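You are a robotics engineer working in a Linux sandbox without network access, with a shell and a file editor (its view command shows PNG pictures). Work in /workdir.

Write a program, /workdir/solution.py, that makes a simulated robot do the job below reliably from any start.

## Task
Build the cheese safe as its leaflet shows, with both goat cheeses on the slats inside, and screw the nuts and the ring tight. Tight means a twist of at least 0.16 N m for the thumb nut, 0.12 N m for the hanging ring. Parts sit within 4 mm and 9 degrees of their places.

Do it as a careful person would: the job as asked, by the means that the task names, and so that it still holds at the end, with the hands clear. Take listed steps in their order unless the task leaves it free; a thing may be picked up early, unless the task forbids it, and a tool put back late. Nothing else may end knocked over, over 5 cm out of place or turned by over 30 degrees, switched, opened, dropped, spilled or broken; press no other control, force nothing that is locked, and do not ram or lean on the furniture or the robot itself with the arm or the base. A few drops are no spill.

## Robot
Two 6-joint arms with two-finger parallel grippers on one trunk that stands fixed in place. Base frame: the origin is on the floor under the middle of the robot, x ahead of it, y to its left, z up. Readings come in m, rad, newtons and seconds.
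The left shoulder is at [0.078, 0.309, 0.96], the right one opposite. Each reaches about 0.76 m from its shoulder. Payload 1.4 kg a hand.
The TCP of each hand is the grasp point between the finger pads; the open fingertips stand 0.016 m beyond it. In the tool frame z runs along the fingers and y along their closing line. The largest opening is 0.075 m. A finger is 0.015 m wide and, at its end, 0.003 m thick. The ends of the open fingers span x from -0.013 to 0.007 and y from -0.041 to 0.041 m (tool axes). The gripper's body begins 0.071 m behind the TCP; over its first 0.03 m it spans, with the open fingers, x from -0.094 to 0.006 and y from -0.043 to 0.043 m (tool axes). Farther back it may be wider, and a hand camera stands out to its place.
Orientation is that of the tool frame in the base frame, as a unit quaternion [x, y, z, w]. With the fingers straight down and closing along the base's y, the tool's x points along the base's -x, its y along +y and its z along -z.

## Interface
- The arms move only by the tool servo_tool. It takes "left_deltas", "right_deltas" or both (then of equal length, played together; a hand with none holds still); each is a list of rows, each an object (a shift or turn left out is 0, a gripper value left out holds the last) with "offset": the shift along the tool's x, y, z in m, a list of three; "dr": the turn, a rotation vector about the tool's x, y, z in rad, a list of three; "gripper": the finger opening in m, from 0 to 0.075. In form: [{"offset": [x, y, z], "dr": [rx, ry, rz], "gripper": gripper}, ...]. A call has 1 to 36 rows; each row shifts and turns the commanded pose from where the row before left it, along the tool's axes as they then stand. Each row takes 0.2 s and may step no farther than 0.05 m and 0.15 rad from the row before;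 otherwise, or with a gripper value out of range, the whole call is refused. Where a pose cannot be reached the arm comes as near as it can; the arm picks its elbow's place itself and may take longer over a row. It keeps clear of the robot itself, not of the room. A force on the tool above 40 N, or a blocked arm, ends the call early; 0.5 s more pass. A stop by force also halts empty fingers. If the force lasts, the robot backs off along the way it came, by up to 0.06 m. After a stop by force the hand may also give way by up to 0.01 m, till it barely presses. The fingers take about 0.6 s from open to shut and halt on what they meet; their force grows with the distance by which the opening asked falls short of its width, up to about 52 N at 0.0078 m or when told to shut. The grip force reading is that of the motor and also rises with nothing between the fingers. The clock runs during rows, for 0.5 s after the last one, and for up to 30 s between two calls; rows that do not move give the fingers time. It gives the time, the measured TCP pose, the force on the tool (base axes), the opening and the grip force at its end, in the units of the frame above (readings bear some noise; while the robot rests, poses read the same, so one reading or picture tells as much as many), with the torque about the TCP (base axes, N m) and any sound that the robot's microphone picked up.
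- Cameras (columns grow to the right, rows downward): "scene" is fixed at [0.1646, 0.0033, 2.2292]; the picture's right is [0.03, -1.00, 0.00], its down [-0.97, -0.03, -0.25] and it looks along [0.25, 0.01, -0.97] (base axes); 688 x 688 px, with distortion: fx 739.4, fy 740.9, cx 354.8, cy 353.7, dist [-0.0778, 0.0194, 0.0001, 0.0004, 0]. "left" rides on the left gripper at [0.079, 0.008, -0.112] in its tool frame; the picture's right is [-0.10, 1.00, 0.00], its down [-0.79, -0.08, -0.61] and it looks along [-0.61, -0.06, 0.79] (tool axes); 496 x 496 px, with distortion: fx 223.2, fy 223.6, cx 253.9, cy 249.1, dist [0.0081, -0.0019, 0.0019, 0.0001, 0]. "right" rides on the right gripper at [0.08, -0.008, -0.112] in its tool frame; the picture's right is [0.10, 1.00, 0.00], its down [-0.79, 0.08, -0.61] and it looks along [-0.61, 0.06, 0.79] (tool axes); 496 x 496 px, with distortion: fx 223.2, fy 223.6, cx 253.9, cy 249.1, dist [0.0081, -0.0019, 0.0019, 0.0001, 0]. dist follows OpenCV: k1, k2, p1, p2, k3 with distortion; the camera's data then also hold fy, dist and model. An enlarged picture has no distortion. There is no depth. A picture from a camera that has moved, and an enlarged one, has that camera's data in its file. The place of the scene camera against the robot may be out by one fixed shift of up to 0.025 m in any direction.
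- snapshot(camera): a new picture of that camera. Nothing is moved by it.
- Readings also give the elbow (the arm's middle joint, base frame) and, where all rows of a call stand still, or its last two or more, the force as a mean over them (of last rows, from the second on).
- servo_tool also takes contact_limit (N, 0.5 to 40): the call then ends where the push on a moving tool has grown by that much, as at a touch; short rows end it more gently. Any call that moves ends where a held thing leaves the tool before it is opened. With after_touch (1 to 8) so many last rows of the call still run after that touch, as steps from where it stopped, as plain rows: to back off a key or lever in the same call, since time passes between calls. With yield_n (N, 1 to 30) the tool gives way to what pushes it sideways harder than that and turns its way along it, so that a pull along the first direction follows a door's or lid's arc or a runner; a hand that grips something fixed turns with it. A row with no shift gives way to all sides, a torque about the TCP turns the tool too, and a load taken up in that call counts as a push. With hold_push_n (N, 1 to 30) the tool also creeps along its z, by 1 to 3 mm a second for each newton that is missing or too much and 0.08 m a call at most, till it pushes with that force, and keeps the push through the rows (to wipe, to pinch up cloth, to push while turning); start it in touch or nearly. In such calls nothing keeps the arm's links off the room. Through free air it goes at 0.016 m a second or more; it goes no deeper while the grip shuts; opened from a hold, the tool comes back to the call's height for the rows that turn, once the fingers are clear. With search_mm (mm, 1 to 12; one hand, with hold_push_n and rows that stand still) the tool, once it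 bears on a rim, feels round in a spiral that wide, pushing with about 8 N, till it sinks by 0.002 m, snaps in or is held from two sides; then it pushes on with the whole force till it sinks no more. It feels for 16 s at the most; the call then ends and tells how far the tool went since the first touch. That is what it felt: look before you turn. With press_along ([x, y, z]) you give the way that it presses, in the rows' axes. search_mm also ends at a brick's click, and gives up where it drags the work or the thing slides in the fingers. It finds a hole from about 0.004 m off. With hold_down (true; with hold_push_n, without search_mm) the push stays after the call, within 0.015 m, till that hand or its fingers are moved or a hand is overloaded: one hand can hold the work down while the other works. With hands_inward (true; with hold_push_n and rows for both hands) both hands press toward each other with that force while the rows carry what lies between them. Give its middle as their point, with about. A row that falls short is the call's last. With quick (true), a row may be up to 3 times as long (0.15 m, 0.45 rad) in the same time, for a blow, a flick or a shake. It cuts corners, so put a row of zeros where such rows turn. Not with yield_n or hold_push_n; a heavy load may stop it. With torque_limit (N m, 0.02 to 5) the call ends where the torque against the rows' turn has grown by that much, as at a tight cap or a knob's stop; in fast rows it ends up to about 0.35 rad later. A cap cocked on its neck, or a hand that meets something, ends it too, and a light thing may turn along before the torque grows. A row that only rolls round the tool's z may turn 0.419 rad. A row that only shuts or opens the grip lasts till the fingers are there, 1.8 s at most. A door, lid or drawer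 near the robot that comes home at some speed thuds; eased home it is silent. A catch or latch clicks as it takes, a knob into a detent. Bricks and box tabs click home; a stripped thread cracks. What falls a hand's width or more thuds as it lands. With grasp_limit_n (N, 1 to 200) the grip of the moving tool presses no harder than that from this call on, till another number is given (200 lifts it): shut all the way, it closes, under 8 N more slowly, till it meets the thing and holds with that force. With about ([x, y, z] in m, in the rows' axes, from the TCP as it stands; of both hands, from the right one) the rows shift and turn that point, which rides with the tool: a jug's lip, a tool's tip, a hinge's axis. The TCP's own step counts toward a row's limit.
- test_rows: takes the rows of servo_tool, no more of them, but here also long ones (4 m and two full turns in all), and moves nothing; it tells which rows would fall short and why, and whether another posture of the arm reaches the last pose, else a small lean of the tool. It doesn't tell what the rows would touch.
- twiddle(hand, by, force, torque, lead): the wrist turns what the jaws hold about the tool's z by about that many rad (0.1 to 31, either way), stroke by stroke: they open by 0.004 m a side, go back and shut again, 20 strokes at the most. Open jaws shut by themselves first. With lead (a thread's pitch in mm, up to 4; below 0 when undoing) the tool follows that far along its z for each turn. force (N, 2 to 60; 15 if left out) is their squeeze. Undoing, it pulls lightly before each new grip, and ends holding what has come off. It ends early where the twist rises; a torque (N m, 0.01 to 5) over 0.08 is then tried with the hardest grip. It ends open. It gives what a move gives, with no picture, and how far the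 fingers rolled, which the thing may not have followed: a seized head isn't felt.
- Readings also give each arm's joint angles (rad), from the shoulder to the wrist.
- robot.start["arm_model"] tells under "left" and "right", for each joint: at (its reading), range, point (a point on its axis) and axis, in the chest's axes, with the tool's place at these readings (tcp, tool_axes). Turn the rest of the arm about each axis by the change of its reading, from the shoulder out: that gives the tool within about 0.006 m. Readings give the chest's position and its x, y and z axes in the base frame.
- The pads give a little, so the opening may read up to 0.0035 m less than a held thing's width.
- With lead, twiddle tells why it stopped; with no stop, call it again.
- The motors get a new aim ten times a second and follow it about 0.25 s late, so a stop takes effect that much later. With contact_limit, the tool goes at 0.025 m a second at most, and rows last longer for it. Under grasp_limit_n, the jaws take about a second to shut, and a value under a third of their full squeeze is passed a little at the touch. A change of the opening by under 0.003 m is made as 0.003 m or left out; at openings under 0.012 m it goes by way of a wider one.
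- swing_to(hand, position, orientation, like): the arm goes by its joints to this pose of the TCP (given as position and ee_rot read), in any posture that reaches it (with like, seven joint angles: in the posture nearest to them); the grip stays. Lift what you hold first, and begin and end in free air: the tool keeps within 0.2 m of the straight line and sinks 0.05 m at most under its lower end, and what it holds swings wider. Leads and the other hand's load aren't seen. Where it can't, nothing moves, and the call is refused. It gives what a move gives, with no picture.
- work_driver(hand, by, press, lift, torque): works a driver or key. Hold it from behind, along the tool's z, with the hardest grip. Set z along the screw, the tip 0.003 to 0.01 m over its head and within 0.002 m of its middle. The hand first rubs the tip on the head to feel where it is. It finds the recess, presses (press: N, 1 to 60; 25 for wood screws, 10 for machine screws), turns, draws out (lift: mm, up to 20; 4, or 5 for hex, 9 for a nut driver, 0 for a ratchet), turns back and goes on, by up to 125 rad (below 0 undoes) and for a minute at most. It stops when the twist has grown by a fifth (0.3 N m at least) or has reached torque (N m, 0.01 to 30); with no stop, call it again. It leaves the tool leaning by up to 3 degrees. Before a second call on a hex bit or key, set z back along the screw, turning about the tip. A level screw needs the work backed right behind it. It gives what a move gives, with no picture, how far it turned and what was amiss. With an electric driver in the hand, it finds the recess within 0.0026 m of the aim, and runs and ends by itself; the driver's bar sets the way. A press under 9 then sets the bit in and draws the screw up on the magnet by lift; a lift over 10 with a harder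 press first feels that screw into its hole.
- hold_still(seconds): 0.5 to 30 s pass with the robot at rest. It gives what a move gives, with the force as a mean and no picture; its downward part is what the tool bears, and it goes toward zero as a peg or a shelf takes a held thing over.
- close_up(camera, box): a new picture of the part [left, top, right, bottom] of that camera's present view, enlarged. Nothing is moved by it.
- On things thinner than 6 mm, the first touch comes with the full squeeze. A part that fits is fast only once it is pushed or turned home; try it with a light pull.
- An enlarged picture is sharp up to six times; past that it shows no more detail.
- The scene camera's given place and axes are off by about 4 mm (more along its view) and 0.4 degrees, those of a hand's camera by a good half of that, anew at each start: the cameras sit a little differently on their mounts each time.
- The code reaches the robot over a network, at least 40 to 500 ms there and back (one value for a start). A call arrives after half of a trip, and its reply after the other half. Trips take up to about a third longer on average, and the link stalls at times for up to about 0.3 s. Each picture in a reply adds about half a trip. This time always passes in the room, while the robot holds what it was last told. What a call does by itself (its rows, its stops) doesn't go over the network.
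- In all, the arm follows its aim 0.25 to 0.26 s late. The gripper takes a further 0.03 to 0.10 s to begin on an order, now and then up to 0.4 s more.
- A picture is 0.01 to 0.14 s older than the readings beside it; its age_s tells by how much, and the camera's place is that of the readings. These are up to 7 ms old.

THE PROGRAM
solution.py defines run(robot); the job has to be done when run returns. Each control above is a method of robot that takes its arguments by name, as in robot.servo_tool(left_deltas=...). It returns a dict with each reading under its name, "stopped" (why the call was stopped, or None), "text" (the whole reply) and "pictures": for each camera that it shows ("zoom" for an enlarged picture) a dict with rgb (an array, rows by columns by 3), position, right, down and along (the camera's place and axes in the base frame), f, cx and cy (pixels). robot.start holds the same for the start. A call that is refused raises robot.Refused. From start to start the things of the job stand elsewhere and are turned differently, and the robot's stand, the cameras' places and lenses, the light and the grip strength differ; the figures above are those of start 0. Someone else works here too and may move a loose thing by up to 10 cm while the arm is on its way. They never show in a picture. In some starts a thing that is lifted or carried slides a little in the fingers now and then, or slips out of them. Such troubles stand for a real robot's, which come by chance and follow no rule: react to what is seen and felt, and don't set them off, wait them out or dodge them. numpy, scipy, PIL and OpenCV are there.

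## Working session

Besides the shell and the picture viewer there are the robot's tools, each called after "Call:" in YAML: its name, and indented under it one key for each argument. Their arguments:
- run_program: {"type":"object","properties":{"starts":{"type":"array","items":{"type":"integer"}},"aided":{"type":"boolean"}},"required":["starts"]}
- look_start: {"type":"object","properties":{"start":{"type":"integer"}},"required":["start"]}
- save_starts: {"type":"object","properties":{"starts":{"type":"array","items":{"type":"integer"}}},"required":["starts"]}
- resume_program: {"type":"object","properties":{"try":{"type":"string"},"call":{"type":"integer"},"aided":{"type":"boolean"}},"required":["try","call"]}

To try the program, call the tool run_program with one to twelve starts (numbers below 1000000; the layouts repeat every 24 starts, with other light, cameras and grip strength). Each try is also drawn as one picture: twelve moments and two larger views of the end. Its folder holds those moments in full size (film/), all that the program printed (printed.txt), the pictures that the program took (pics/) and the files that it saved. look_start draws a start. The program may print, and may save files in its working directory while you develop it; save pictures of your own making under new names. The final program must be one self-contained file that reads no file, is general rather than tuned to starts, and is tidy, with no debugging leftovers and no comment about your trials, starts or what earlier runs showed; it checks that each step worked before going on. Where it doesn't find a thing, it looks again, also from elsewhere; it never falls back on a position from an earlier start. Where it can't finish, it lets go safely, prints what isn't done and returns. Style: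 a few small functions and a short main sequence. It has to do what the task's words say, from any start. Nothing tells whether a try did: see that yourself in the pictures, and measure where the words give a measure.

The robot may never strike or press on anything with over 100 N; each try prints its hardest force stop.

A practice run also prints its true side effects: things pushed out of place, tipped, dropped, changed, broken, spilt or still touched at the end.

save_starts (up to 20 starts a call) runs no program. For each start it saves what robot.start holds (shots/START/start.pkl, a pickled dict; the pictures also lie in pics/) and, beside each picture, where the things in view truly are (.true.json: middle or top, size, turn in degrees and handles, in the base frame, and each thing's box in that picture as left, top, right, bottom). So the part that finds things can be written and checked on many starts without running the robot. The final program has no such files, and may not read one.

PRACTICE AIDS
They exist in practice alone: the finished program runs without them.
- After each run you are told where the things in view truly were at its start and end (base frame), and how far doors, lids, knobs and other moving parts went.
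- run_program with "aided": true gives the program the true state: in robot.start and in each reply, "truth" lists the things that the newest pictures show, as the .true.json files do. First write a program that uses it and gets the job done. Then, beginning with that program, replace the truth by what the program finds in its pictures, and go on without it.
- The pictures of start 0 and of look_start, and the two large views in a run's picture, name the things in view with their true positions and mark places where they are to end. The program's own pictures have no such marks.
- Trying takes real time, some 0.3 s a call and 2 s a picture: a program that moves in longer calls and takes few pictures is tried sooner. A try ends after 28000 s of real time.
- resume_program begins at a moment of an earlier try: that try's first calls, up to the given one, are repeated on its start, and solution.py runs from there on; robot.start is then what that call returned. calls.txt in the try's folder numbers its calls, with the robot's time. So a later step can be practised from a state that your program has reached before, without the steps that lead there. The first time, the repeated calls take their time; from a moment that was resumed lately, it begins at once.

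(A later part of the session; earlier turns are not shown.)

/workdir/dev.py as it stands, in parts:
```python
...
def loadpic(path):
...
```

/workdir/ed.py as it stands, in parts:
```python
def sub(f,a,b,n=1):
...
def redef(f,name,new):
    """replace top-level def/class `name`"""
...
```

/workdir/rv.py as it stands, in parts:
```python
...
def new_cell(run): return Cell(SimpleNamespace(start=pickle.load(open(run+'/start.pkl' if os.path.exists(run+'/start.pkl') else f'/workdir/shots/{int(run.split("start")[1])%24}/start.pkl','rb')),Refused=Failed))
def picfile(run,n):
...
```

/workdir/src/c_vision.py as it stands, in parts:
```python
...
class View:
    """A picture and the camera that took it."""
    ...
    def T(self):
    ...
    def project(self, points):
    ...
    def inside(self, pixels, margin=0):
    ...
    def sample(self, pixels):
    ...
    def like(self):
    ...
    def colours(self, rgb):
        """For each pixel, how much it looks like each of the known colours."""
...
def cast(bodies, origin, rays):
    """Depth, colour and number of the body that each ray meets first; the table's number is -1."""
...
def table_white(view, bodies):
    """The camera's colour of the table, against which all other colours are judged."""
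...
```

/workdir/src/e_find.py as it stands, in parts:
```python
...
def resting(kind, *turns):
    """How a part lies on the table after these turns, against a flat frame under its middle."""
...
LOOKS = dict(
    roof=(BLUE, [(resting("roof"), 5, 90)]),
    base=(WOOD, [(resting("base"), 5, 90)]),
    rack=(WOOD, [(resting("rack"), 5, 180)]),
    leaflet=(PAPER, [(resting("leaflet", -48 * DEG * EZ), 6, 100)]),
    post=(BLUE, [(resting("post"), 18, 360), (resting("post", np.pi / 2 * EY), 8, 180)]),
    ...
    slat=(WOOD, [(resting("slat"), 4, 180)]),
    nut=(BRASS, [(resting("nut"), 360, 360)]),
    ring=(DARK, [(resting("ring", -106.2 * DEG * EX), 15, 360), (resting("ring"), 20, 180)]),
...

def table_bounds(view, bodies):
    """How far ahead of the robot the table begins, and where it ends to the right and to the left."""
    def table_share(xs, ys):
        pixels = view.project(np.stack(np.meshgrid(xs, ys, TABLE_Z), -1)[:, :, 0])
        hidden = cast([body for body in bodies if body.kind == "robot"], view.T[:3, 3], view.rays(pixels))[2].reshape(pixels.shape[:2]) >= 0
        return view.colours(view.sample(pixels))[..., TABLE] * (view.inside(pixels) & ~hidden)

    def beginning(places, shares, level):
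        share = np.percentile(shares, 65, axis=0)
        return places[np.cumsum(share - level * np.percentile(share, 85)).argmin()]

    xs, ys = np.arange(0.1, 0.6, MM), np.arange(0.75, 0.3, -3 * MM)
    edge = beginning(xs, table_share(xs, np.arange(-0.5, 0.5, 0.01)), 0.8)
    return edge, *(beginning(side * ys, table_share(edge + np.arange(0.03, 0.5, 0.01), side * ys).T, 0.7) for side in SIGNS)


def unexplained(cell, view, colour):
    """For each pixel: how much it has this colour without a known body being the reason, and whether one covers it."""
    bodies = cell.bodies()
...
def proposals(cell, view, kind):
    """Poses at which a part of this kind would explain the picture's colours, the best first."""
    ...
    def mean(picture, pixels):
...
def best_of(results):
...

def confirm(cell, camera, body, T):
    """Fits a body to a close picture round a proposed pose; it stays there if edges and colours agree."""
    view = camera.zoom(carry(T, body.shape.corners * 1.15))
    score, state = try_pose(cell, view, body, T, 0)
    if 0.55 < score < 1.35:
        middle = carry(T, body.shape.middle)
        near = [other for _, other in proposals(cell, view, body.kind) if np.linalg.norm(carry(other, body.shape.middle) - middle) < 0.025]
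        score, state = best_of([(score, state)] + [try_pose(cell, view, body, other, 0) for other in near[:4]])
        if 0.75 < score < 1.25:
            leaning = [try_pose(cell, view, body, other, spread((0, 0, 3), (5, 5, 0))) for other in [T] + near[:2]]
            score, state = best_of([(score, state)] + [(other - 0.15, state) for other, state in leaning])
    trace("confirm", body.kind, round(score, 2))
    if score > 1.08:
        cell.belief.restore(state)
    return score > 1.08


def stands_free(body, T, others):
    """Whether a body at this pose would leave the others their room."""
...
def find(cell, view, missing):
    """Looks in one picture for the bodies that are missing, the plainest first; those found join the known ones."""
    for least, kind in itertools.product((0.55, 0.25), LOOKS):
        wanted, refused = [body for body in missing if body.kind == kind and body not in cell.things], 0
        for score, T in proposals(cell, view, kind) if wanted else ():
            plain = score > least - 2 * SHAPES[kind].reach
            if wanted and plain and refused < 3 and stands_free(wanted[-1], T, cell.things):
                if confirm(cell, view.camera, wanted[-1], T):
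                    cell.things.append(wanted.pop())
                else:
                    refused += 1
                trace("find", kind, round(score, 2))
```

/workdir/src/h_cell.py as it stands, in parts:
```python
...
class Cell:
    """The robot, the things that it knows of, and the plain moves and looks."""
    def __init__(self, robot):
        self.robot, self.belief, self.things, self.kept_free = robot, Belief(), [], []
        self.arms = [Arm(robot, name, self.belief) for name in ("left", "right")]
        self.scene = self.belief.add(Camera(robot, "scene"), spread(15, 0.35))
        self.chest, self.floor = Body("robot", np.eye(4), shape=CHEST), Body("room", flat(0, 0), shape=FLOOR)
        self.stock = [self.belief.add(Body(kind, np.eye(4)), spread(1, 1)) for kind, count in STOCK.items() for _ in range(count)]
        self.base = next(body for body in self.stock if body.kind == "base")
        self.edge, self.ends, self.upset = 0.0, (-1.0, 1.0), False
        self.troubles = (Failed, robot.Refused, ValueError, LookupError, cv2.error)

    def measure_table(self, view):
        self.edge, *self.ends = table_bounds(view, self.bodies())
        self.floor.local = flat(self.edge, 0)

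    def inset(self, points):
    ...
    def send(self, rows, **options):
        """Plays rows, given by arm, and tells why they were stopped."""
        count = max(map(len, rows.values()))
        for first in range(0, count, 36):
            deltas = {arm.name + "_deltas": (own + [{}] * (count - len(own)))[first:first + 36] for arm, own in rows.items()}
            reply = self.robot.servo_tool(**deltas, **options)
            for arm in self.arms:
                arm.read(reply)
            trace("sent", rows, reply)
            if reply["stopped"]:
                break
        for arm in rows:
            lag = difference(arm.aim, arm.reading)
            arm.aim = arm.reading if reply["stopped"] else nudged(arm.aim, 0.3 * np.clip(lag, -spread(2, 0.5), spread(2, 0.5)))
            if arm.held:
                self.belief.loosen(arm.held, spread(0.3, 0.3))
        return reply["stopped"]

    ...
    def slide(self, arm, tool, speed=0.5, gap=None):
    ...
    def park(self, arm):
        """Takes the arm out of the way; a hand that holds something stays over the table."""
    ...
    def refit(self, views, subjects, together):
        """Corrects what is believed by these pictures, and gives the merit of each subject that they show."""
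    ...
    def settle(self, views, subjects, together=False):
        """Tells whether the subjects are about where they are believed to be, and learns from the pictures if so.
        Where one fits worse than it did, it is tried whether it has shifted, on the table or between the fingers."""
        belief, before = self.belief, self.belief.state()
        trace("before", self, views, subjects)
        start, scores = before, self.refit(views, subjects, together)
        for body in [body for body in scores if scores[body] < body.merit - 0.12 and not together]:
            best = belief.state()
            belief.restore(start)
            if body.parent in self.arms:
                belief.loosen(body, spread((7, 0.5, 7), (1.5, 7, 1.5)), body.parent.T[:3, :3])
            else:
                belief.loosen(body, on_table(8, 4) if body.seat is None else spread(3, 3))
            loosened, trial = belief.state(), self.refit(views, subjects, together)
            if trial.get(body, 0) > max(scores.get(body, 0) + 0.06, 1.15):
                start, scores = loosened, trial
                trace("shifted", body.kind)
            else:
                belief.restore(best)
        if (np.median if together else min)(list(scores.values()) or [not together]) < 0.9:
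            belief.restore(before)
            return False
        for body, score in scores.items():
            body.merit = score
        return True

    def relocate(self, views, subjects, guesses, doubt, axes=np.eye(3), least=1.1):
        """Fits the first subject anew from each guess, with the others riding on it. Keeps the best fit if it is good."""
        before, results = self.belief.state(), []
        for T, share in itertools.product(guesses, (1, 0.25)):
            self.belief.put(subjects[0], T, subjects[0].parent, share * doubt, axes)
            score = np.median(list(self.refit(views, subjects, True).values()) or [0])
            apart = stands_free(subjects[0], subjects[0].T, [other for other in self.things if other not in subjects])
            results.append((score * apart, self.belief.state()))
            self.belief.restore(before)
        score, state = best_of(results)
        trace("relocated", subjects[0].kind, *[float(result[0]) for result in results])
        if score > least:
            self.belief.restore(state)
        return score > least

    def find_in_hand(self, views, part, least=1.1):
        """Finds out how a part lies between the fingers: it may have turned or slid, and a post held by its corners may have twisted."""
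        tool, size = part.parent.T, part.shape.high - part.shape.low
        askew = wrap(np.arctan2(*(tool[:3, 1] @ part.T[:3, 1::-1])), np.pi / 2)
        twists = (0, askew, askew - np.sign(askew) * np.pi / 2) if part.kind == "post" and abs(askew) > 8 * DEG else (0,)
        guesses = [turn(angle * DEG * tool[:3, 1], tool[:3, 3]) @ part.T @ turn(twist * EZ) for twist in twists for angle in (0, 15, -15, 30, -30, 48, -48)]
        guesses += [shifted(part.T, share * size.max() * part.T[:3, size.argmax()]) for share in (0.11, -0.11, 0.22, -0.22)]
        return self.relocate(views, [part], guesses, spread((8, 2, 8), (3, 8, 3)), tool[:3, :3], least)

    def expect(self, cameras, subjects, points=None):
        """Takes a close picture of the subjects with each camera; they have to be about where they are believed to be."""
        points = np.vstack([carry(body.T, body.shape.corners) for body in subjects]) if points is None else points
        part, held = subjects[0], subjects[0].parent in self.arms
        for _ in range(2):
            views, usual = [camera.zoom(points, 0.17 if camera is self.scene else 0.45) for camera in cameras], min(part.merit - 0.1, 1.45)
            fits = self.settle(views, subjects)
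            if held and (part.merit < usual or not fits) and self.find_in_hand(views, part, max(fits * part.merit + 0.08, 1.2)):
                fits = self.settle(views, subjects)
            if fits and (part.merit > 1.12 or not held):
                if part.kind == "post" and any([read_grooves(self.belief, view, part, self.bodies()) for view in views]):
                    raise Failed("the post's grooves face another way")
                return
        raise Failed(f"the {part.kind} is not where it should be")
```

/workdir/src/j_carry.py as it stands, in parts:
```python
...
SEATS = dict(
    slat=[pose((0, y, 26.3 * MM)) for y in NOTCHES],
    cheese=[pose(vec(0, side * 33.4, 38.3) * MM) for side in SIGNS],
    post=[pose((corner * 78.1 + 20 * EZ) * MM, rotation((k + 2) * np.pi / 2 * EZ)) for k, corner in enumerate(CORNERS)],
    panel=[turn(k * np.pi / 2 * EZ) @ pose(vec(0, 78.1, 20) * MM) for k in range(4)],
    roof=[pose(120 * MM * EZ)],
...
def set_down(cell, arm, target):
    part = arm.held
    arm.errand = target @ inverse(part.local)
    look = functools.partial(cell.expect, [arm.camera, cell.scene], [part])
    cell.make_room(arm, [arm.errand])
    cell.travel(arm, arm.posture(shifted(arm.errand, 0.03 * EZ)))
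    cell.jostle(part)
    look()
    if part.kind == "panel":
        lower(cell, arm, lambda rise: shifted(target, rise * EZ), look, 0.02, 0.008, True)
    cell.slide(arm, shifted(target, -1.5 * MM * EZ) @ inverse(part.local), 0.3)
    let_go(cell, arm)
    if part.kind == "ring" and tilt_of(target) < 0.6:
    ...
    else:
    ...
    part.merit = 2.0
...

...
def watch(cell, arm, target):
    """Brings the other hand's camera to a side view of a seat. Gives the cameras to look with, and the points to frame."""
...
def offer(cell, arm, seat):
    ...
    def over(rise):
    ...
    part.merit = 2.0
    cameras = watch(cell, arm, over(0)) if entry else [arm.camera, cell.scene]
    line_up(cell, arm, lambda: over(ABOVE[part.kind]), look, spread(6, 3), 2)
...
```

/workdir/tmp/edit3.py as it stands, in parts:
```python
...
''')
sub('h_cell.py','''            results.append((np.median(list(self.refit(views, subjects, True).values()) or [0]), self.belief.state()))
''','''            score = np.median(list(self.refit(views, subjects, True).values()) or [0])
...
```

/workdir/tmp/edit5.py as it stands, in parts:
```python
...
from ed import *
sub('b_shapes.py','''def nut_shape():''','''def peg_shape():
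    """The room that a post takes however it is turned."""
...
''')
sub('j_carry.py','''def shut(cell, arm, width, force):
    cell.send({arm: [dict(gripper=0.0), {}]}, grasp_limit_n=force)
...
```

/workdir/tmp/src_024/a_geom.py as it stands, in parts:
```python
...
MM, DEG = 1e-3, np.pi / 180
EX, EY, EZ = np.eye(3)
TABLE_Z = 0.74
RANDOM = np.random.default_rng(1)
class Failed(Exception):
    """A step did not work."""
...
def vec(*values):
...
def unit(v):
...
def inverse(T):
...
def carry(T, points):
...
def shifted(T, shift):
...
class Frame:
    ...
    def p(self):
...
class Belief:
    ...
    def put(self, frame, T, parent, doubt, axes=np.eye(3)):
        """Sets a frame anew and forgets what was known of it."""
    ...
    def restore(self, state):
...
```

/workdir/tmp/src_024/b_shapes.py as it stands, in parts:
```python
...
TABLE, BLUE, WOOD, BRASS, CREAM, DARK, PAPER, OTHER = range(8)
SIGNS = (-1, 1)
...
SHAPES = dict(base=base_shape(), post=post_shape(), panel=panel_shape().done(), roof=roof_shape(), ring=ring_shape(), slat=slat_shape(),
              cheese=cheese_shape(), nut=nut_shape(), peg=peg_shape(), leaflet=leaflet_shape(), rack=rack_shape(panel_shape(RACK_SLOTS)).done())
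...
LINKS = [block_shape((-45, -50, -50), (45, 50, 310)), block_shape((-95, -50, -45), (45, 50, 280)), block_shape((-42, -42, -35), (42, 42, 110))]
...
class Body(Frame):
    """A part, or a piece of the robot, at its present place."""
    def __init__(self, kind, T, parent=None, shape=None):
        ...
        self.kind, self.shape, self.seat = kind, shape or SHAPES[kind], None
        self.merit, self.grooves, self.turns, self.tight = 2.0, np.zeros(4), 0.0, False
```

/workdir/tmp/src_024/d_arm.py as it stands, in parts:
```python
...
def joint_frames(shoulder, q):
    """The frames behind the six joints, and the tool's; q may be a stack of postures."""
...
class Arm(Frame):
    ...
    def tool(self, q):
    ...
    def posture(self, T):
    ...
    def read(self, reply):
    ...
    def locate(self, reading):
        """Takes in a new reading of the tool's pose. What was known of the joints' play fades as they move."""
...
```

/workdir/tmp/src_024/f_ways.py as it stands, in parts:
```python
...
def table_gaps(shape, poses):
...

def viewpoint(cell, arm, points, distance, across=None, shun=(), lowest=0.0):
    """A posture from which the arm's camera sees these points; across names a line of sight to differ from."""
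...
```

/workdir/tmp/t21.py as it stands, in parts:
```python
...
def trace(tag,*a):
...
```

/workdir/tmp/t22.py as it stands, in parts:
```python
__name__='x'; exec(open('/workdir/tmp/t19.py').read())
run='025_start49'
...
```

View /workdir/tmp/a.png

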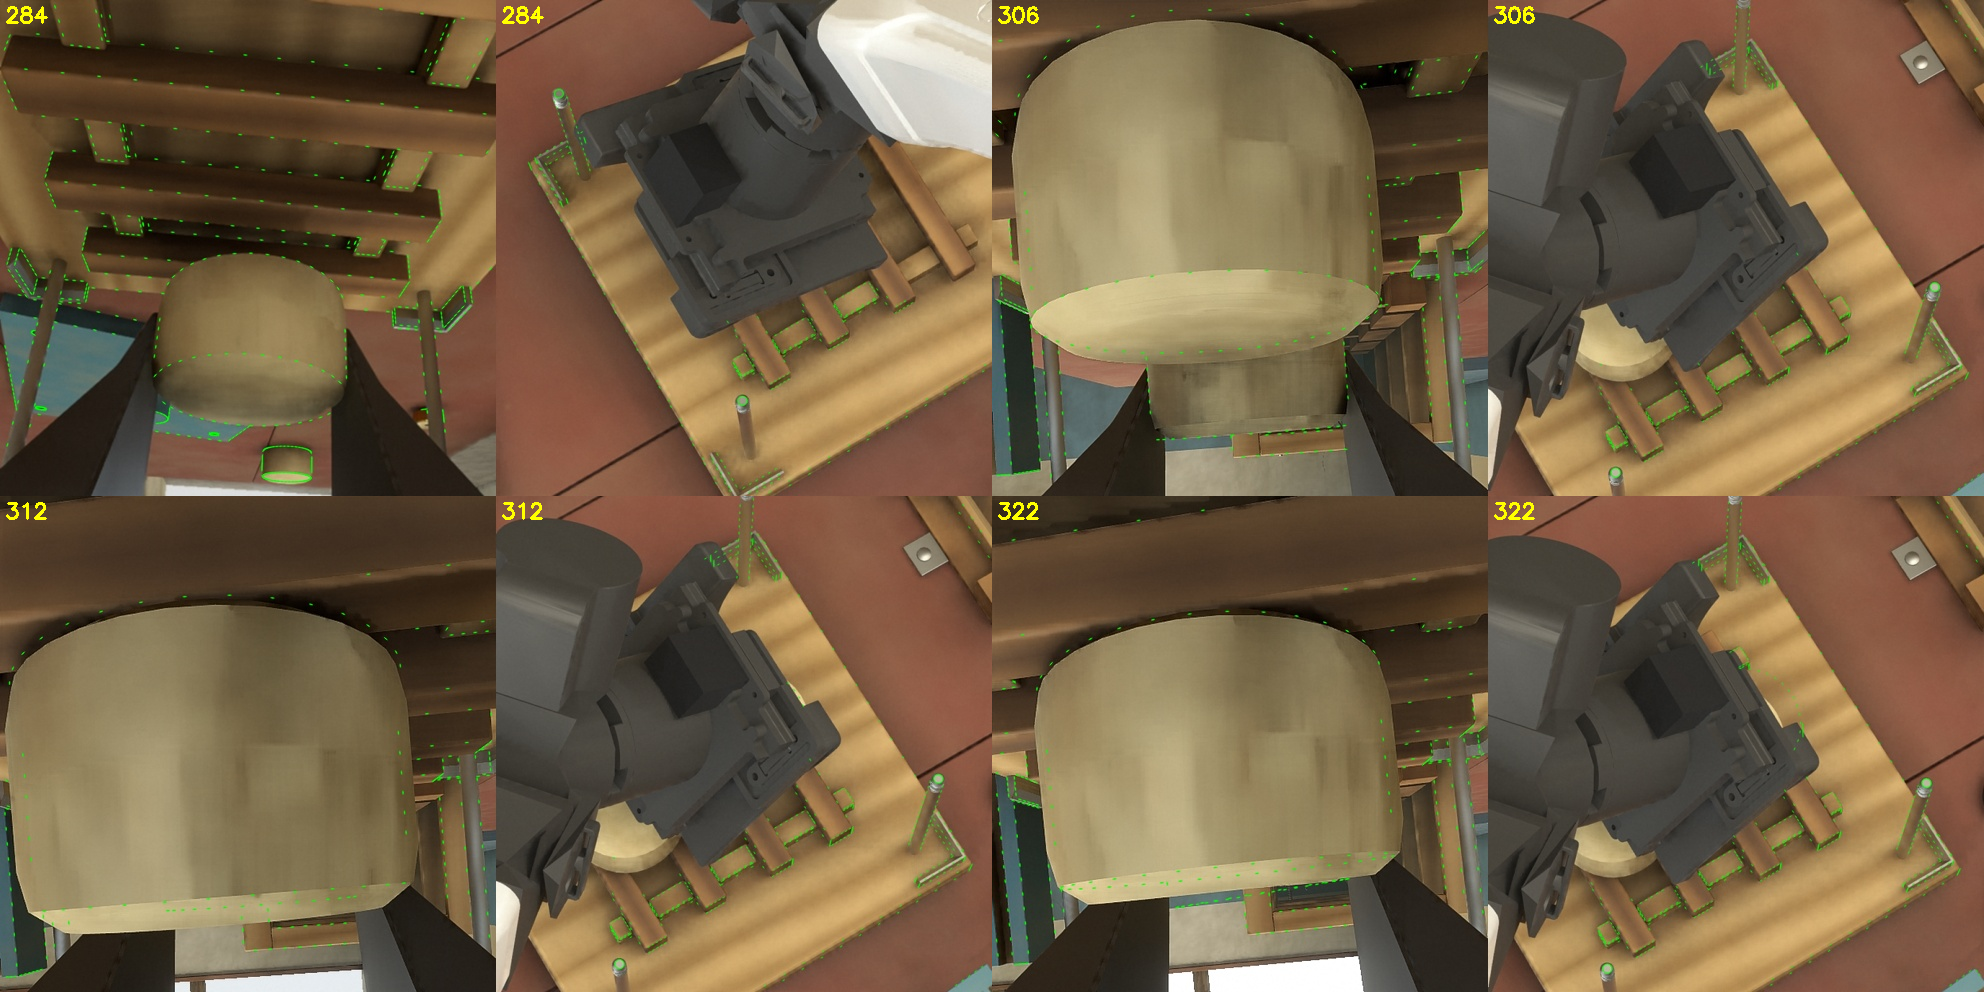

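```bash
cd /workdir; for f in runs/0[12]*/log.txt; do grep -B3 -H "has slipped out" $f | grep -E "sent|slipped" | cut -c6-150; done; echo; for f in runs/02[1-5]*/log.txt; do echo $f $(grep -c " leg " $f); done | awk '{s+=$2} END {print s}'
```

```text
013_start13/log.txt-363 t681 r539 sent r3 F[-4  0 -1] g25.2 
013_start13/log.txt-364 t688 r543 sent l28 F[-1  1 -2] g37.1 
013_start13/log.txt-365 t693 r546 sent r22 F[0 0 1] g0.0 stopped in row 22 (right hand): the held thing left the tool; the commanded pose is now 
013_start13/log.txt:365 t693 r546 trouble Failed('the post has slipped out')
013_start13/log.txt:    raise Failed(f"the {arm.held.kind} has slipped out")
013_start13/log.txt:<run_path>.Failed: the post has slipped out
021_start26/log.txt-218 t470 r288 sent l5 F[ 1  1 -1] g47.5 stopped in row 5 (left hand): the held thing left the tool; the commanded pose is now
021_start26/log.txt-219 t472 r288 sent l5 F[ 0  0 -1] g17.3 
021_start26/log.txt:219 t472 r288 trouble Failed('the cheese has slipped out')
021_start27/log.txt-106 t214 r163 sent r5 F[ 0  0 -1] g35.6 stopped in row 5 (right hand): the held thing left the tool; the commanded pose is no
021_start27/log.txt-107 t216 r164 sent r5 F[ 1  1 -1] g0.0 
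021_start27/log.txt:107 t216 r164 trouble Failed('the cheese has slipped out')
021_start30/log.txt-44 t93 r73 sent r5 F[0 0 0] g33.6 stopped in row 5 (right hand): the held thing left the tool; the commanded pose is now the 
021_start30/log.txt-45 t95 r74 sent r5 F[-1  0 -1] g1.6 
021_start30/log.txt:45 t95 r74 trouble Failed('the cheese has slipped out')
021_start30/log.txt-696 t1114 r875 sent r2 F[0 0 0] g22.4 
021_start30/log.txt-697 t1116 r876 sent r6 F[ 0  0 -2] g22.4 
021_start30/log.txt-698 t1119 r877 sent r20 F[0 0 0] g0.0 stopped in row 6 (right hand): the held thing left the tool; the commanded pose is now 
021_start30/log.txt:698 t1119 r877 trouble Failed('the nut has slipped out')
021_start30/log.txt-1025 t1832 r1469 sent r3 F[-3  1  1] g38.7 
021_start30/log.txt-1026 t1833 r1470 sent r2 F[-1  0  1] g22.4 
021_start30/log.txt-1027 t1834 r1471 sent r5 F[ 1  0 -2] g0.0 stopped in row 5 (right hand): the held thing left the tool; the commanded pose is 
021_start30/log.txt:1027 t1834 r1471 trouble Failed('the nut has slipped out')
025_start69/log.txt-1055 t2371 r1982 sent r2 F[0 0 1] g24.8 
025_start69/log.txt-1056 t2372 r1983 sent r6 F[ 1  0 -2] g0.0 stopped in row 5 (right hand): the held thing left the tool; the commanded pose is 
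025_start69/log.txt:1056 t2372 r1983 trouble Failed('the ring has slipped out')
025_start71/log.txt-647 t1160 r1177 sent r3 F[-1 -3  0] g39.5 
025_start71/log.txt-648 t1162 r1177 sent r2 F[0 1 1] g22.6 
025_start71/log.txt-649 t1163 r1178 sent r6 F[ 0  0 -2] g0.0 stopped in row 5 (right hand): the held thing left the tool; the commanded pose is n
025_start71/log.txt:649 t1163 r1178 trouble Failed('the nut has slipped out')

323
```

```bash
cd /workdir; export OMP_NUM_THREADS=1 OPENBLAS_NUM_THREADS=1; python3 tmp/t22.py; cat tmp/t2.py; cat ed.py; ls runs | tr '\n' ' '
```

```text
edge 0.438 roof(0.52,0.10) base(0.42,-0.20) rack(0.46,-0.47) leaflet(0.75,-0.11) post(0.61,-0.58) slat(0.35,0.25) ring(0.60,-0.36) nut(0.40,-0.05) slat(0.53,-0.49) missing ['post', 'post', 'post', 'cheese', 'cheese', 'slat', 'slat', 'nut', 'nut', 'nut']
[np.float64(-0.75), np.float64(0.47699999999999976)] [-0.3 -0.6  2. ] [110.8  72.6  58.8]
exec(open('tmp/survey.py').read().split("if __name__")[0])
for n in map(int,sys.argv[1:]):
    rb,cell,parts,v,dt=survey(n)
    tb=truth_bodies(json.load(open(f'shots/{n}/pics/000_scene.true.json'))['things'])
    d=np.array([min([b.p-t.p for b in cell.things if b.kind==t.kind] or [np.ones(3)],key=np.linalg.norm) for t in tb if t.kind!='panel'])*1e3
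    m=np.median(d,0)
    print(n,'%.0fs'%dt,rb.n,'off',m.round(0),'worst %.0f'%np.abs(d-m).max(),'missing',[b.kind for b in parts if b not in cell.things],' '.join(f'{a[1][:2]}{int(b[2]*100)}/{int(a[2]*100)}' for a,b in zip(TRACE[::2],TRACE[1::2]) if a[2]<1.45),flush=True)
    pickle.dump([(b.kind,b.T) for b in cell.things]+[('edge',cell.edge),('off',m)],open(f'tmp/lay{n}.pkl','wb'))
    Image.fromarray(overlay(v,cell.things,None,1,cell.bodies(),True)).save(f'tmp/lay{n}.png')
def sub(f,a,b,n=1):
    f='/workdir/src/'+f if '/' not in f else f
    s=open(f).read(); assert s.count(a)>=1,(f,a); assert n==0 or s.count(a)==n,(f,a,s.count(a)); open(f,'w').write(s.replace(a,b))
def redef(f,name,new):
    """replace top-level def/class `name`"""
    import ast
    f='/workdir/src/'+f; s=open(f).read(); L=s.split('\n'); nodes=ast.parse(s).body
    for part in name.split('.'):
        node=[n for n in nodes if getattr(n,'name',None)==part][0]; nodes=node.body
    a=min([node.lineno]+[d.lineno for d in node.decorator_list])-1
    open(f,'w').write('\n'.join(L[:a]+new.strip('\n').split('\n')+L[node.end_lineno:]))
003_start0 004_start0 005_start0 006_start0 007_start0 008_start0 009_start0 009_start1 009_start10 009_start11 009_start2 009_start3 009_start4 009_start5 009_start6 009_start7 009_start8 009_start9 010_start12 010_start13 010_start14 010_start15 010_start16 010_start17 010_start18 010_start19 010_start20 010_start21 010_start22 010_start23 011_start2 011_start4 011_start8 012_start2 012_start4 013_start13 013_start2 013_start4 013_start8 014_start13 014_start2 014_start4 014_start8 015_start8 016_start8 017_start8 018_start8 019_start8 020_start8 021_start26 021_start27 021_start29 021_start30 022_start24 022_start31 022_start33 022_start36 022_start40 022_start41 022_start45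 022_start47 023_start24 023_start31 023_start33 023_start47 024_start48 024_start55 024_start57 024_start60 025_start49 025_start65 025_start69 025_start71 
```

View /workdir/tmp/a.png

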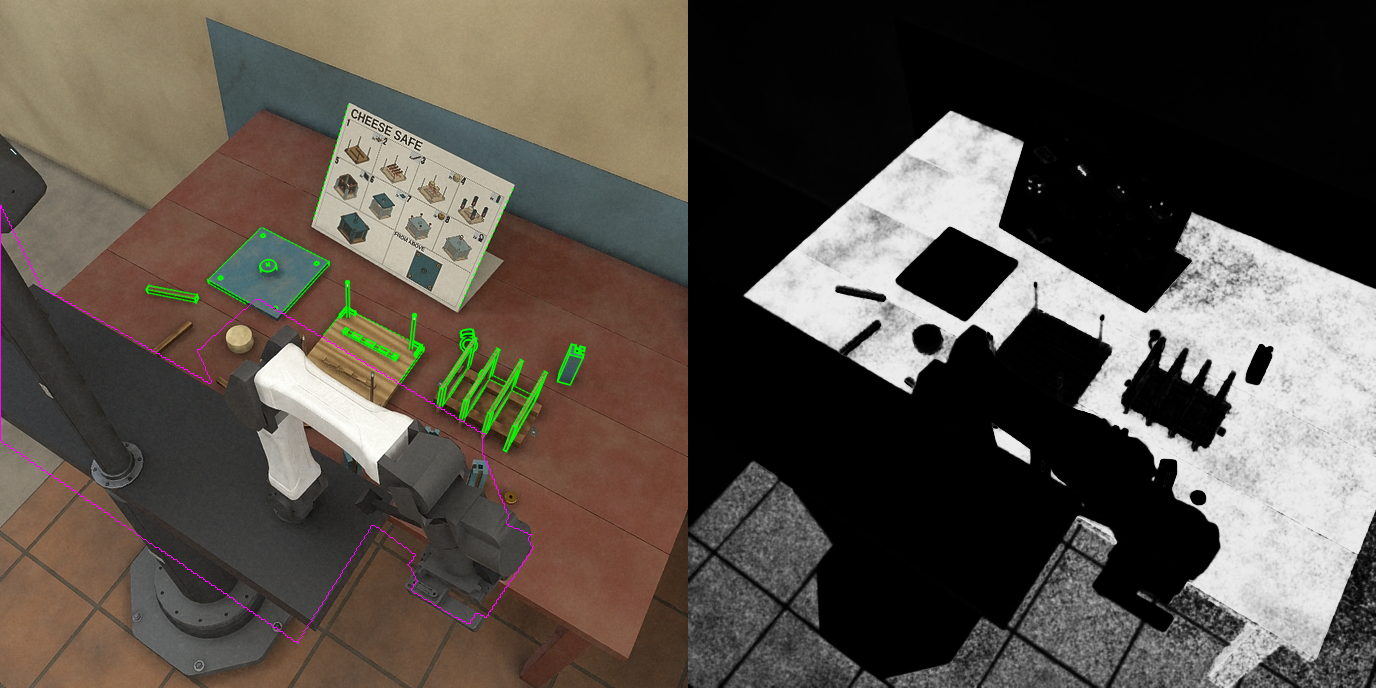

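```bash
cd /workdir; export OMP_NUM_THREADS=1 OPENBLAS_NUM_THREADS=1; cp -r src tmp/src_025; cat > tmp/f9.py <<'E'
exec(open('/workdir/ed.py').read())
redef('e_find.py','table_bounds','''
def table_bounds(view, bodies):
    """How far ahead of the robot the table begins, and where it ends to the right and to the left."""
    def beginning(points, level):
        """The number of the column of points in which the table's colour begins; hidden points don't count."""
        pixels = view.project(points)
        shown = view.inside(pixels) & (cast(robot, view.T[:3, 3], view.rays(pixels))[2].reshape(pixels.shape[:2]) < 0)
        columns = zip(view.colours(view.sample(pixels))[..., TABLE].T, shown.T)
        share = np.array([np.percentile(like[seen], 65) if seen.sum() > 5 else -1 for like, seen in columns])
        return np.cumsum(np.where(share < 0, -0.01, share - level * np.percentile(share, 85))).argmin()

    def grid(xs, ys):
        return np.stack(np.meshgrid(xs, ys, TABLE_Z), -1)[:, :, 0]

    robot, xs, ys = [body for body in bodies if body.kind == "robot"], np.arange(0.1, 0.6, MM), np.arange(0.75, 0.3, -3 * MM)
    ends = [side * ys[beginning(grid(np.arange(0.38, 0.85, 0.01), side * ys).swapaxes(0, 1), 0.7)] for side in SIGNS]
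    return xs[beginning(grid(xs, np.arange(ends[0] + 0.02, ends[1] - 0.02, 0.005)), 0.8)], *ends
''')
sub('h_cell.py','''        self.troubles = (Failed''','''        for arm in self.arms:
            arm.park = min((arm.park + (more * arm.side, 0, 0, 0, 0, 0) for more in (0, 0.3, 0.6)), key=lambda q: hides(arm, q, self.scene))
        self.troubles = (Failed''')
sub('f_ways.py','''def viewpoint(''','''def hides(arm, posture, camera):
    """How much of the table an arm hides from a camera in this posture, and a little more the farther it is swung round."""
    frames, rays = joint_frames(arm.shoulder, posture), unit(RANDOM.uniform((0.18, -0.65, TABLE_Z), (0.7, 0.5, TABLE_Z), (20000, 3)) - camera.p)
    bodies = [Body("robot", frames[k], shape=shape) for k, shape in zip((1, 2, 3, 6), (*LINKS, arm.hand.shape))]
    return (cast(bodies, camera.p, rays)[2] >= 0).mean() + 0.02 * abs(posture[0])


def viewpoint(''')
E
python3 tmp/f9.py; cat > tmp/t25.py <<'E'
__name__='x'; exec(open('/workdir/tmp/t19.py').read())
np.set_printoptions(precision=2)
for run in sorted(glob.glob('/workdir/runs/02[1245]_*')+glob.glob('/workdir/runs/013_*')):
    try:
        cell=new_cell(run); parks=[a.park[0] for a in cell.arms]
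        for a in cell.arms: a.locate(a.tool(vec(1.7*a.side,-0.1,1.55,1.2,0,0)))
        view=View(loadpic(picfile(run,3)),cell.scene); cell.scene.white=table_white(view,cell.bodies())
        s=int(run.split('start')[1]); lay=pickle.load(open(f'/workdir/tmp/lay{s%24}.pkl','rb')); b=[T for k,T in lay if k=='base'][0][:2,3]-dict(lay)['off'][:2]
        print(run[-11:],s%24,cell.scene.p,vec(*parks),vec(*table_bounds(view,cell.bodies())),'true %.2f'%(b[0]-.25),np.clip(b[1]+vec(-.7,.7),-.75,.75))
    except Exception as e: print(run,repr(e))
for s in range(24):
    cell=Cell(SimpleNamespace(start=pickle.load(open(f'/workdir/shots/{s}/start.pkl','rb')),Refused=Failed))
    print(s,cell.scene.p,[ (round(a.park[0],1), round(hides(a,vec(1.7*a.side,-0.1,1.55,1.2,0,0),cell.scene)-.034,3),round(hides(a,a.park,cell.scene)-.02*abs(a.park[0]),3)) for a in cell.arms])
E
python3 tmp/t25.py | sed 's/np.float64//g'
```

```text
013_start13 13 [0.29 0.15 1.89] [ 1.7 -1.7] [ 0.32 -0.74  0.64] true 0.21 [-0.75 -0.75]
/013_start2 2 [ 0.35 -0.02  1.91] [ 1.7 -1.7] [ 0.38 -0.62  0.69] true -5.04 [-0.75 -0.75]
/013_start4 4 [ 0.28 -0.03  1.89] [ 1.7 -1.7] [ 0.32 -0.73  0.64] true 9.16 [-0.75 -0.75]
/013_start8 8 [0.26 0.19 1.83] [ 1.7 -1.7] [ 0.33 -0.75  0.63] true -4.88 [0.75 0.75]
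021_start26 2 [ 0.44 -0.19  1.84] [ 1.7 -1.7] [ 0.36 -0.68  0.7 ] true -5.04 [-0.75 -0.75]
021_start27 3 [ 0.17 -0.27  2.19] [ 1.7 -1.7] [ 0.33 -0.75  0.59] true -2.39 [-0.75 -0.75]
021_start29 5 [ 0.33 -0.33  1.88] [ 1.7 -1.7] [ 0.38 -0.75  0.58] true 4.29 [-0.75 -0.75]
021_start30 6 [0.22 0.39 2.13] [ 1.7 -1.7] [ 0.38 -0.75  0.58] true 11.88 [0.75 0.75]
022_start24 0 [0.3  0.3  1.86] [ 1.7 -1.7] [ 0.39 -0.75  0.64] true 15.41 [-0.75 -0.75]
022_start31 7 [ 0.38 -0.95  1.46] [ 1.7 -1.7] [ 0.33 -0.75  0.59] true 16.72 [0.75 0.75]
022_start33 9 [0.25 0.24 1.85] [ 1.7 -1.7] [ 0.31 -0.75  0.59] true 15.31 [-0.75 -0.75]
022_start36 12 [ 0.01 -0.17  2.16] [ 1.7 -1.7] [ 0.33 -0.63  0.74] true 9.93 [-0.75 -0.75]
022_start40 16 [0.33 0.19 1.83] [ 1.7 -1.7] [ 0.31 -0.74  0.64] true -1.68 [0.75 0.75]
022_start41 17 [0.21 0.19 1.83] [ 1.7 -1.7] [ 0.31 -0.74  0.63] true -4.17 [-0.75 -0.75]
022_start45 21 [ 0.21 -0.33  2.19] [ 1.7 -1.7] [ 0.3  -0.72  0.65] true 13.96 [0.75 0.75]
022_start47 23 [-0.   -0.41  2.17] [ 1.7 -1.7] [ 0.19 -0.75  0.49] true -0.57 [0.75 0.75]
024_start48 0 [ 0.29 -0.28  1.86] [ 1.7 -1.7] [ 0.36 -0.74  0.63] true 15.41 [-0.75 -0.75]
024_start55 7 [ 0.23 -0.03  1.87] [ 1.7 -1.7] [ 0.32 -0.75  0.55] true 16.72 [0.75 0.75]
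024_start57 9 [ 0.19 -0.01  2.25] [ 1.7 -1.7] [ 0.33 -0.75  0.59] true 15.31 [-0.75 -0.75]
024_start60 12 [0.2  0.11 2.21] [ 1.7 -1.7] [ 0.31 -0.62  0.74] true 9.93 [-0.75 -0.75]
025_start49 1 [-0.25 -0.63  2.  ] [ 1.7 -2.3] [ 0.24 -0.75  0.5 ] true 11.96 [-0.75 -0.75]
025_start65 17 [0.23 0.24 1.81] [ 1.7 -1.7] [ 0.33 -0.75  0.63] true -4.17 [-0.75 -0.75]
025_start69 21 [ 0.37 -0.23  1.88] [ 1.7 -1.7] [ 0.32 -0.73  0.64] true 13.96 [0.75 0.75]
025_start71 23 [ 0.15 -0.06  1.86] [ 1.7 -1.7] [ 0.17 -0.75  0.46] true -0.57 [0.75 0.75]
0 [0.16 0.   2.23] [((1.7), (0.0), (0.0)), ((-1.7), (0.0), (0.0))]
1 [-0.04 -0.41  2.15] [((1.7), (0.0), (0.0)), ((-1.7), (0.018), (0.015))]
2 [ 0.35 -0.02  1.91] [((1.7), (0.0), (0.0)), ((-1.7), (0.0), (0.0))]
3 [ 0.4  -0.39  1.83] [((1.7), (0.0), (0.0)), ((-1.7), (0.0), (0.0))]
4 [ 0.28 -0.03  1.89] [((1.7), (0.0), (0.0)), ((-1.7), (0.0), (0.0))]
5 [ 0.29 -0.35  1.87] [((1.7), (0.0), (0.0)), ((-1.7), (0.0), (0.0))]
6 [ 0.38 -0.21  1.87] [((1.7), (0.0), (0.0)), ((-1.7), (0.0), (0.0))]
7 [ 0.36 -0.38  1.87] [((1.7), (0.0), (0.0)), ((-1.7), (0.0), (0.0))]
8 [0.26 0.19 1.83] [((1.7), (0.0), (0.0)), ((-1.7), (0.0), (0.0))]
9 [ 0.33 -0.2   1.91] [((1.7), (0.0), (0.0)), ((-1.7), (0.0), (0.0))]
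10 [0.21 0.15 2.19] [((1.7), (0.0), (0.0)), ((-1.7), (0.0), (0.0))]
11 [0.08 0.32 2.12] [((1.7), (0.0), (0.0)), ((-1.7), (0.0), (0.0))]
12 [0.22 0.39 2.2 ] [((1.7), (0.0), (0.0)), ((-1.7), (0.0), (0.0))]
13 [0.29 0.15 1.89] [((1.7), (0.0), (0.0)), ((-1.7), (0.0), (0.0))]
14 [ 0.3  -0.15  1.86] [((1.7), (0.0), (0.0)), ((-1.7), (0.0), (0.0))]
15 [ 0.23 -0.03  1.86] [((1.7), (0.0), (0.0)), ((-1.7), (0.0), (0.0))]
16 [0.29 1.   1.82] [((1.7), (0.0), (0.0)), ((-1.7), (0.0), (0.0))]
17 [0.34 0.15 1.87] [((1.7), (0.0), (0.0)), ((-1.7), (0.0), (0.0))]
18 [0.23 0.42 2.18] [((1.7), (0.0), (0.0)), ((-1.7), (0.0), (0.0))]
19 [0.4  0.21 1.83] [((1.7), (0.0), (0.0)), ((-1.7), (0.0), (0.0))]
20 [ 0.39 -0.42  1.81] [((1.7), (0.0), (0.0)), ((-1.7), (0.0), (0.0))]
21 [ 0.39 -0.13  1.87] [((1.7), (0.0), (0.0)), ((-1.7), (0.0), (0.0))]
22 [ 0.07 -0.03  2.24] [((1.7), (0.0), (0.0)), ((-1.7), (0.0), (0.0))]
23 [ 0.19 -0.31  1.86] [((1.7), (0.0), (0.0)), ((-1.7), (0.0), (0.0))]
```

```bash
cd /workdir; export OMP_NUM_THREADS=1 OPENBLAS_NUM_THREADS=1; cat > tmp/f10.py <<'E'
exec(open('/workdir/ed.py').read())
sub('h_cell.py','''        self.edge, *self.ends = table_bounds(view, self.bodies())
''','''        edge, *self.ends = table_bounds(view, self.bodies())
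        self.edge = min([edge] + [body.p[0] for body in self.things])
''')
sub('b_shapes.py','''0.0, False
''','''0.0, False

    def way_from(self, local):
        """How far its farthest corner has moved from an earlier place on its parent."""
        return np.linalg.norm(carry(self.local - local, self.shape.corners), axis=1).max()
''')
sub('h_cell.py','''            best = belief.state()
            belief.restore(start)''','''            best, local = belief.state(), body.local
            belief.restore(start)''')
sub('h_cell.py','max(scores.get(body, 0) + 0.06, 1.15)','max(scores.get(body, 0) + 0.04 + 10 * body.way_from(local), 1.15)')
redef('h_cell.py','Cell.relocate','''
    def relocate(self, views, subjects, guesses, doubt, axes=np.eye(3), least=1.1):
        """Fits the first subject anew from each guess, with the others riding on it. Keeps the best fit if it is good.
        In a hand, a fit counts for less the farther the part would have moved."""
        before, results, body, local = self.belief.state(), [], subjects[0], subjects[0].local
        for T, share in itertools.product(guesses, (1, 0.25)):
            self.belief.put(body, T, body.parent, share * doubt, axes)
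            score = np.median(list(self.refit(views, subjects, True).values()) or [0])
            score -= min(5 * body.way_from(local), 0.2) * (body.parent in self.arms)
            results.append((score * stands_free(body, body.T, [other for other in self.things if other not in subjects]), self.belief.state()))
            self.belief.restore(before)
        score, state = best_of(results)
        trace("relocated", body.kind, *[float(result[0]) for result in results])
        if score > least:
            self.belief.restore(state)
        return score > least
''')
sub('h_cell.py','(0, 15, -15, 30, -30, 48, -48)','(0, 15, -15, 30, -30, 50, -50, 80, -80)')
sub('h_cell.py','''                return
        raise Failed(f"the {part.kind} is not where''','''                return
        part.merit = 0
        raise Failed(f"the {part.kind} is not where''')
sub('e_find.py','''nut=(BRASS, [(resting("nut"), 360, 360)]),''','''nut=(BRASS, [(resting("nut"), 360, 360), (resting("nut", np.pi / 2 * EY), 30, 360), (resting("nut", np.pi * EY), 360, 360)]),''')
sub('e_find.py','def confirm(cell, camera, body, T):','def confirm(cell, camera, body, T, least):')
sub('e_find.py','score > 1.08','score > least',2)
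redef('e_find.py','find','''
def find(cell, view, missing, least=1.27):
    """Looks in one picture for the bodies that are missing, the plainest first; those that fit with this merit join the known ones."""
    for plain, kind in itertools.product((0.55, 0.25), LOOKS):
        wanted, refused = [body for body in missing if body.kind == kind and body not in cell.things], 0
        for score, T in proposals(cell, view, kind) if wanted else ():
            if wanted and score > plain - 2 * SHAPES[kind].reach and refused < 3 and stands_free(wanted[-1], T, cell.things):
                if confirm(cell, view.camera, wanted[-1], T, least if kind in SEATS else 1.08):
                    cell.things.append(wanted.pop())
                else:
                    refused += 1
                trace("find", kind, round(score, 2))
''')
sub('j_carry.py','cameras = watch(cell, arm, over(0)) if entry else [arm.camera, cell.scene]','cameras = watch(cell, arm, over(0))')
sub('j_carry.py','''    cell.slide(arm, shifted(target, -1.5 * MM * EZ) @ inverse(part.local), 0.3)
''','''    tool = shifted(target, -1.5 * MM * EZ) @ inverse(part.local)
    cell.slide(arm, shifted(tool, -min(table_gaps(arm.hand.shape, tool) + MM, 0) * EZ), 0.3)
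''')
E
python3 tmp/f10.py; grep -n "def rest_spots" -A22 src/g_grips.py | head -5; grep -h "confirm" runs/02[2345]_*/log.txt | awk '$6>1.08 {k=$5; n[k]++; if ($6<1.35) l[k]=l[k]" "$6} END {for (k in n) print k, n[k], l[k]}'
```

```text
104:def rest_spots(cell, part, drop=0.0):
105-    """Where a part may be let go, that far over the table, to be taken anew. A ring that is let go at a slant settles upright."""
106-    others = [body for body in cell.things + cell.kept_free if body is not part]
107-    if part.kind == "panel":
108-        slots = [cell.loose("rack")[0].T @ pose(vec(0, y, z) * MM + drop * EZ) for y, z in RACK_SLOTS]
slat 90  1.11 1.15 1.26 1.19 1.14 1.18 1.19 1.14 1.11 1.14 1.16
nut 83  1.12 1.11 1.15 1.28 1.1 1.12 1.12
base 20 
cheese 47  1.23 1.13 1.26 1.25 1.16 1.14 1.1 1.29
ring 21 
leaflet 20 
roof 21  1.24
post 81  1.3 1.24 1.16 1.21
rack 20 
```

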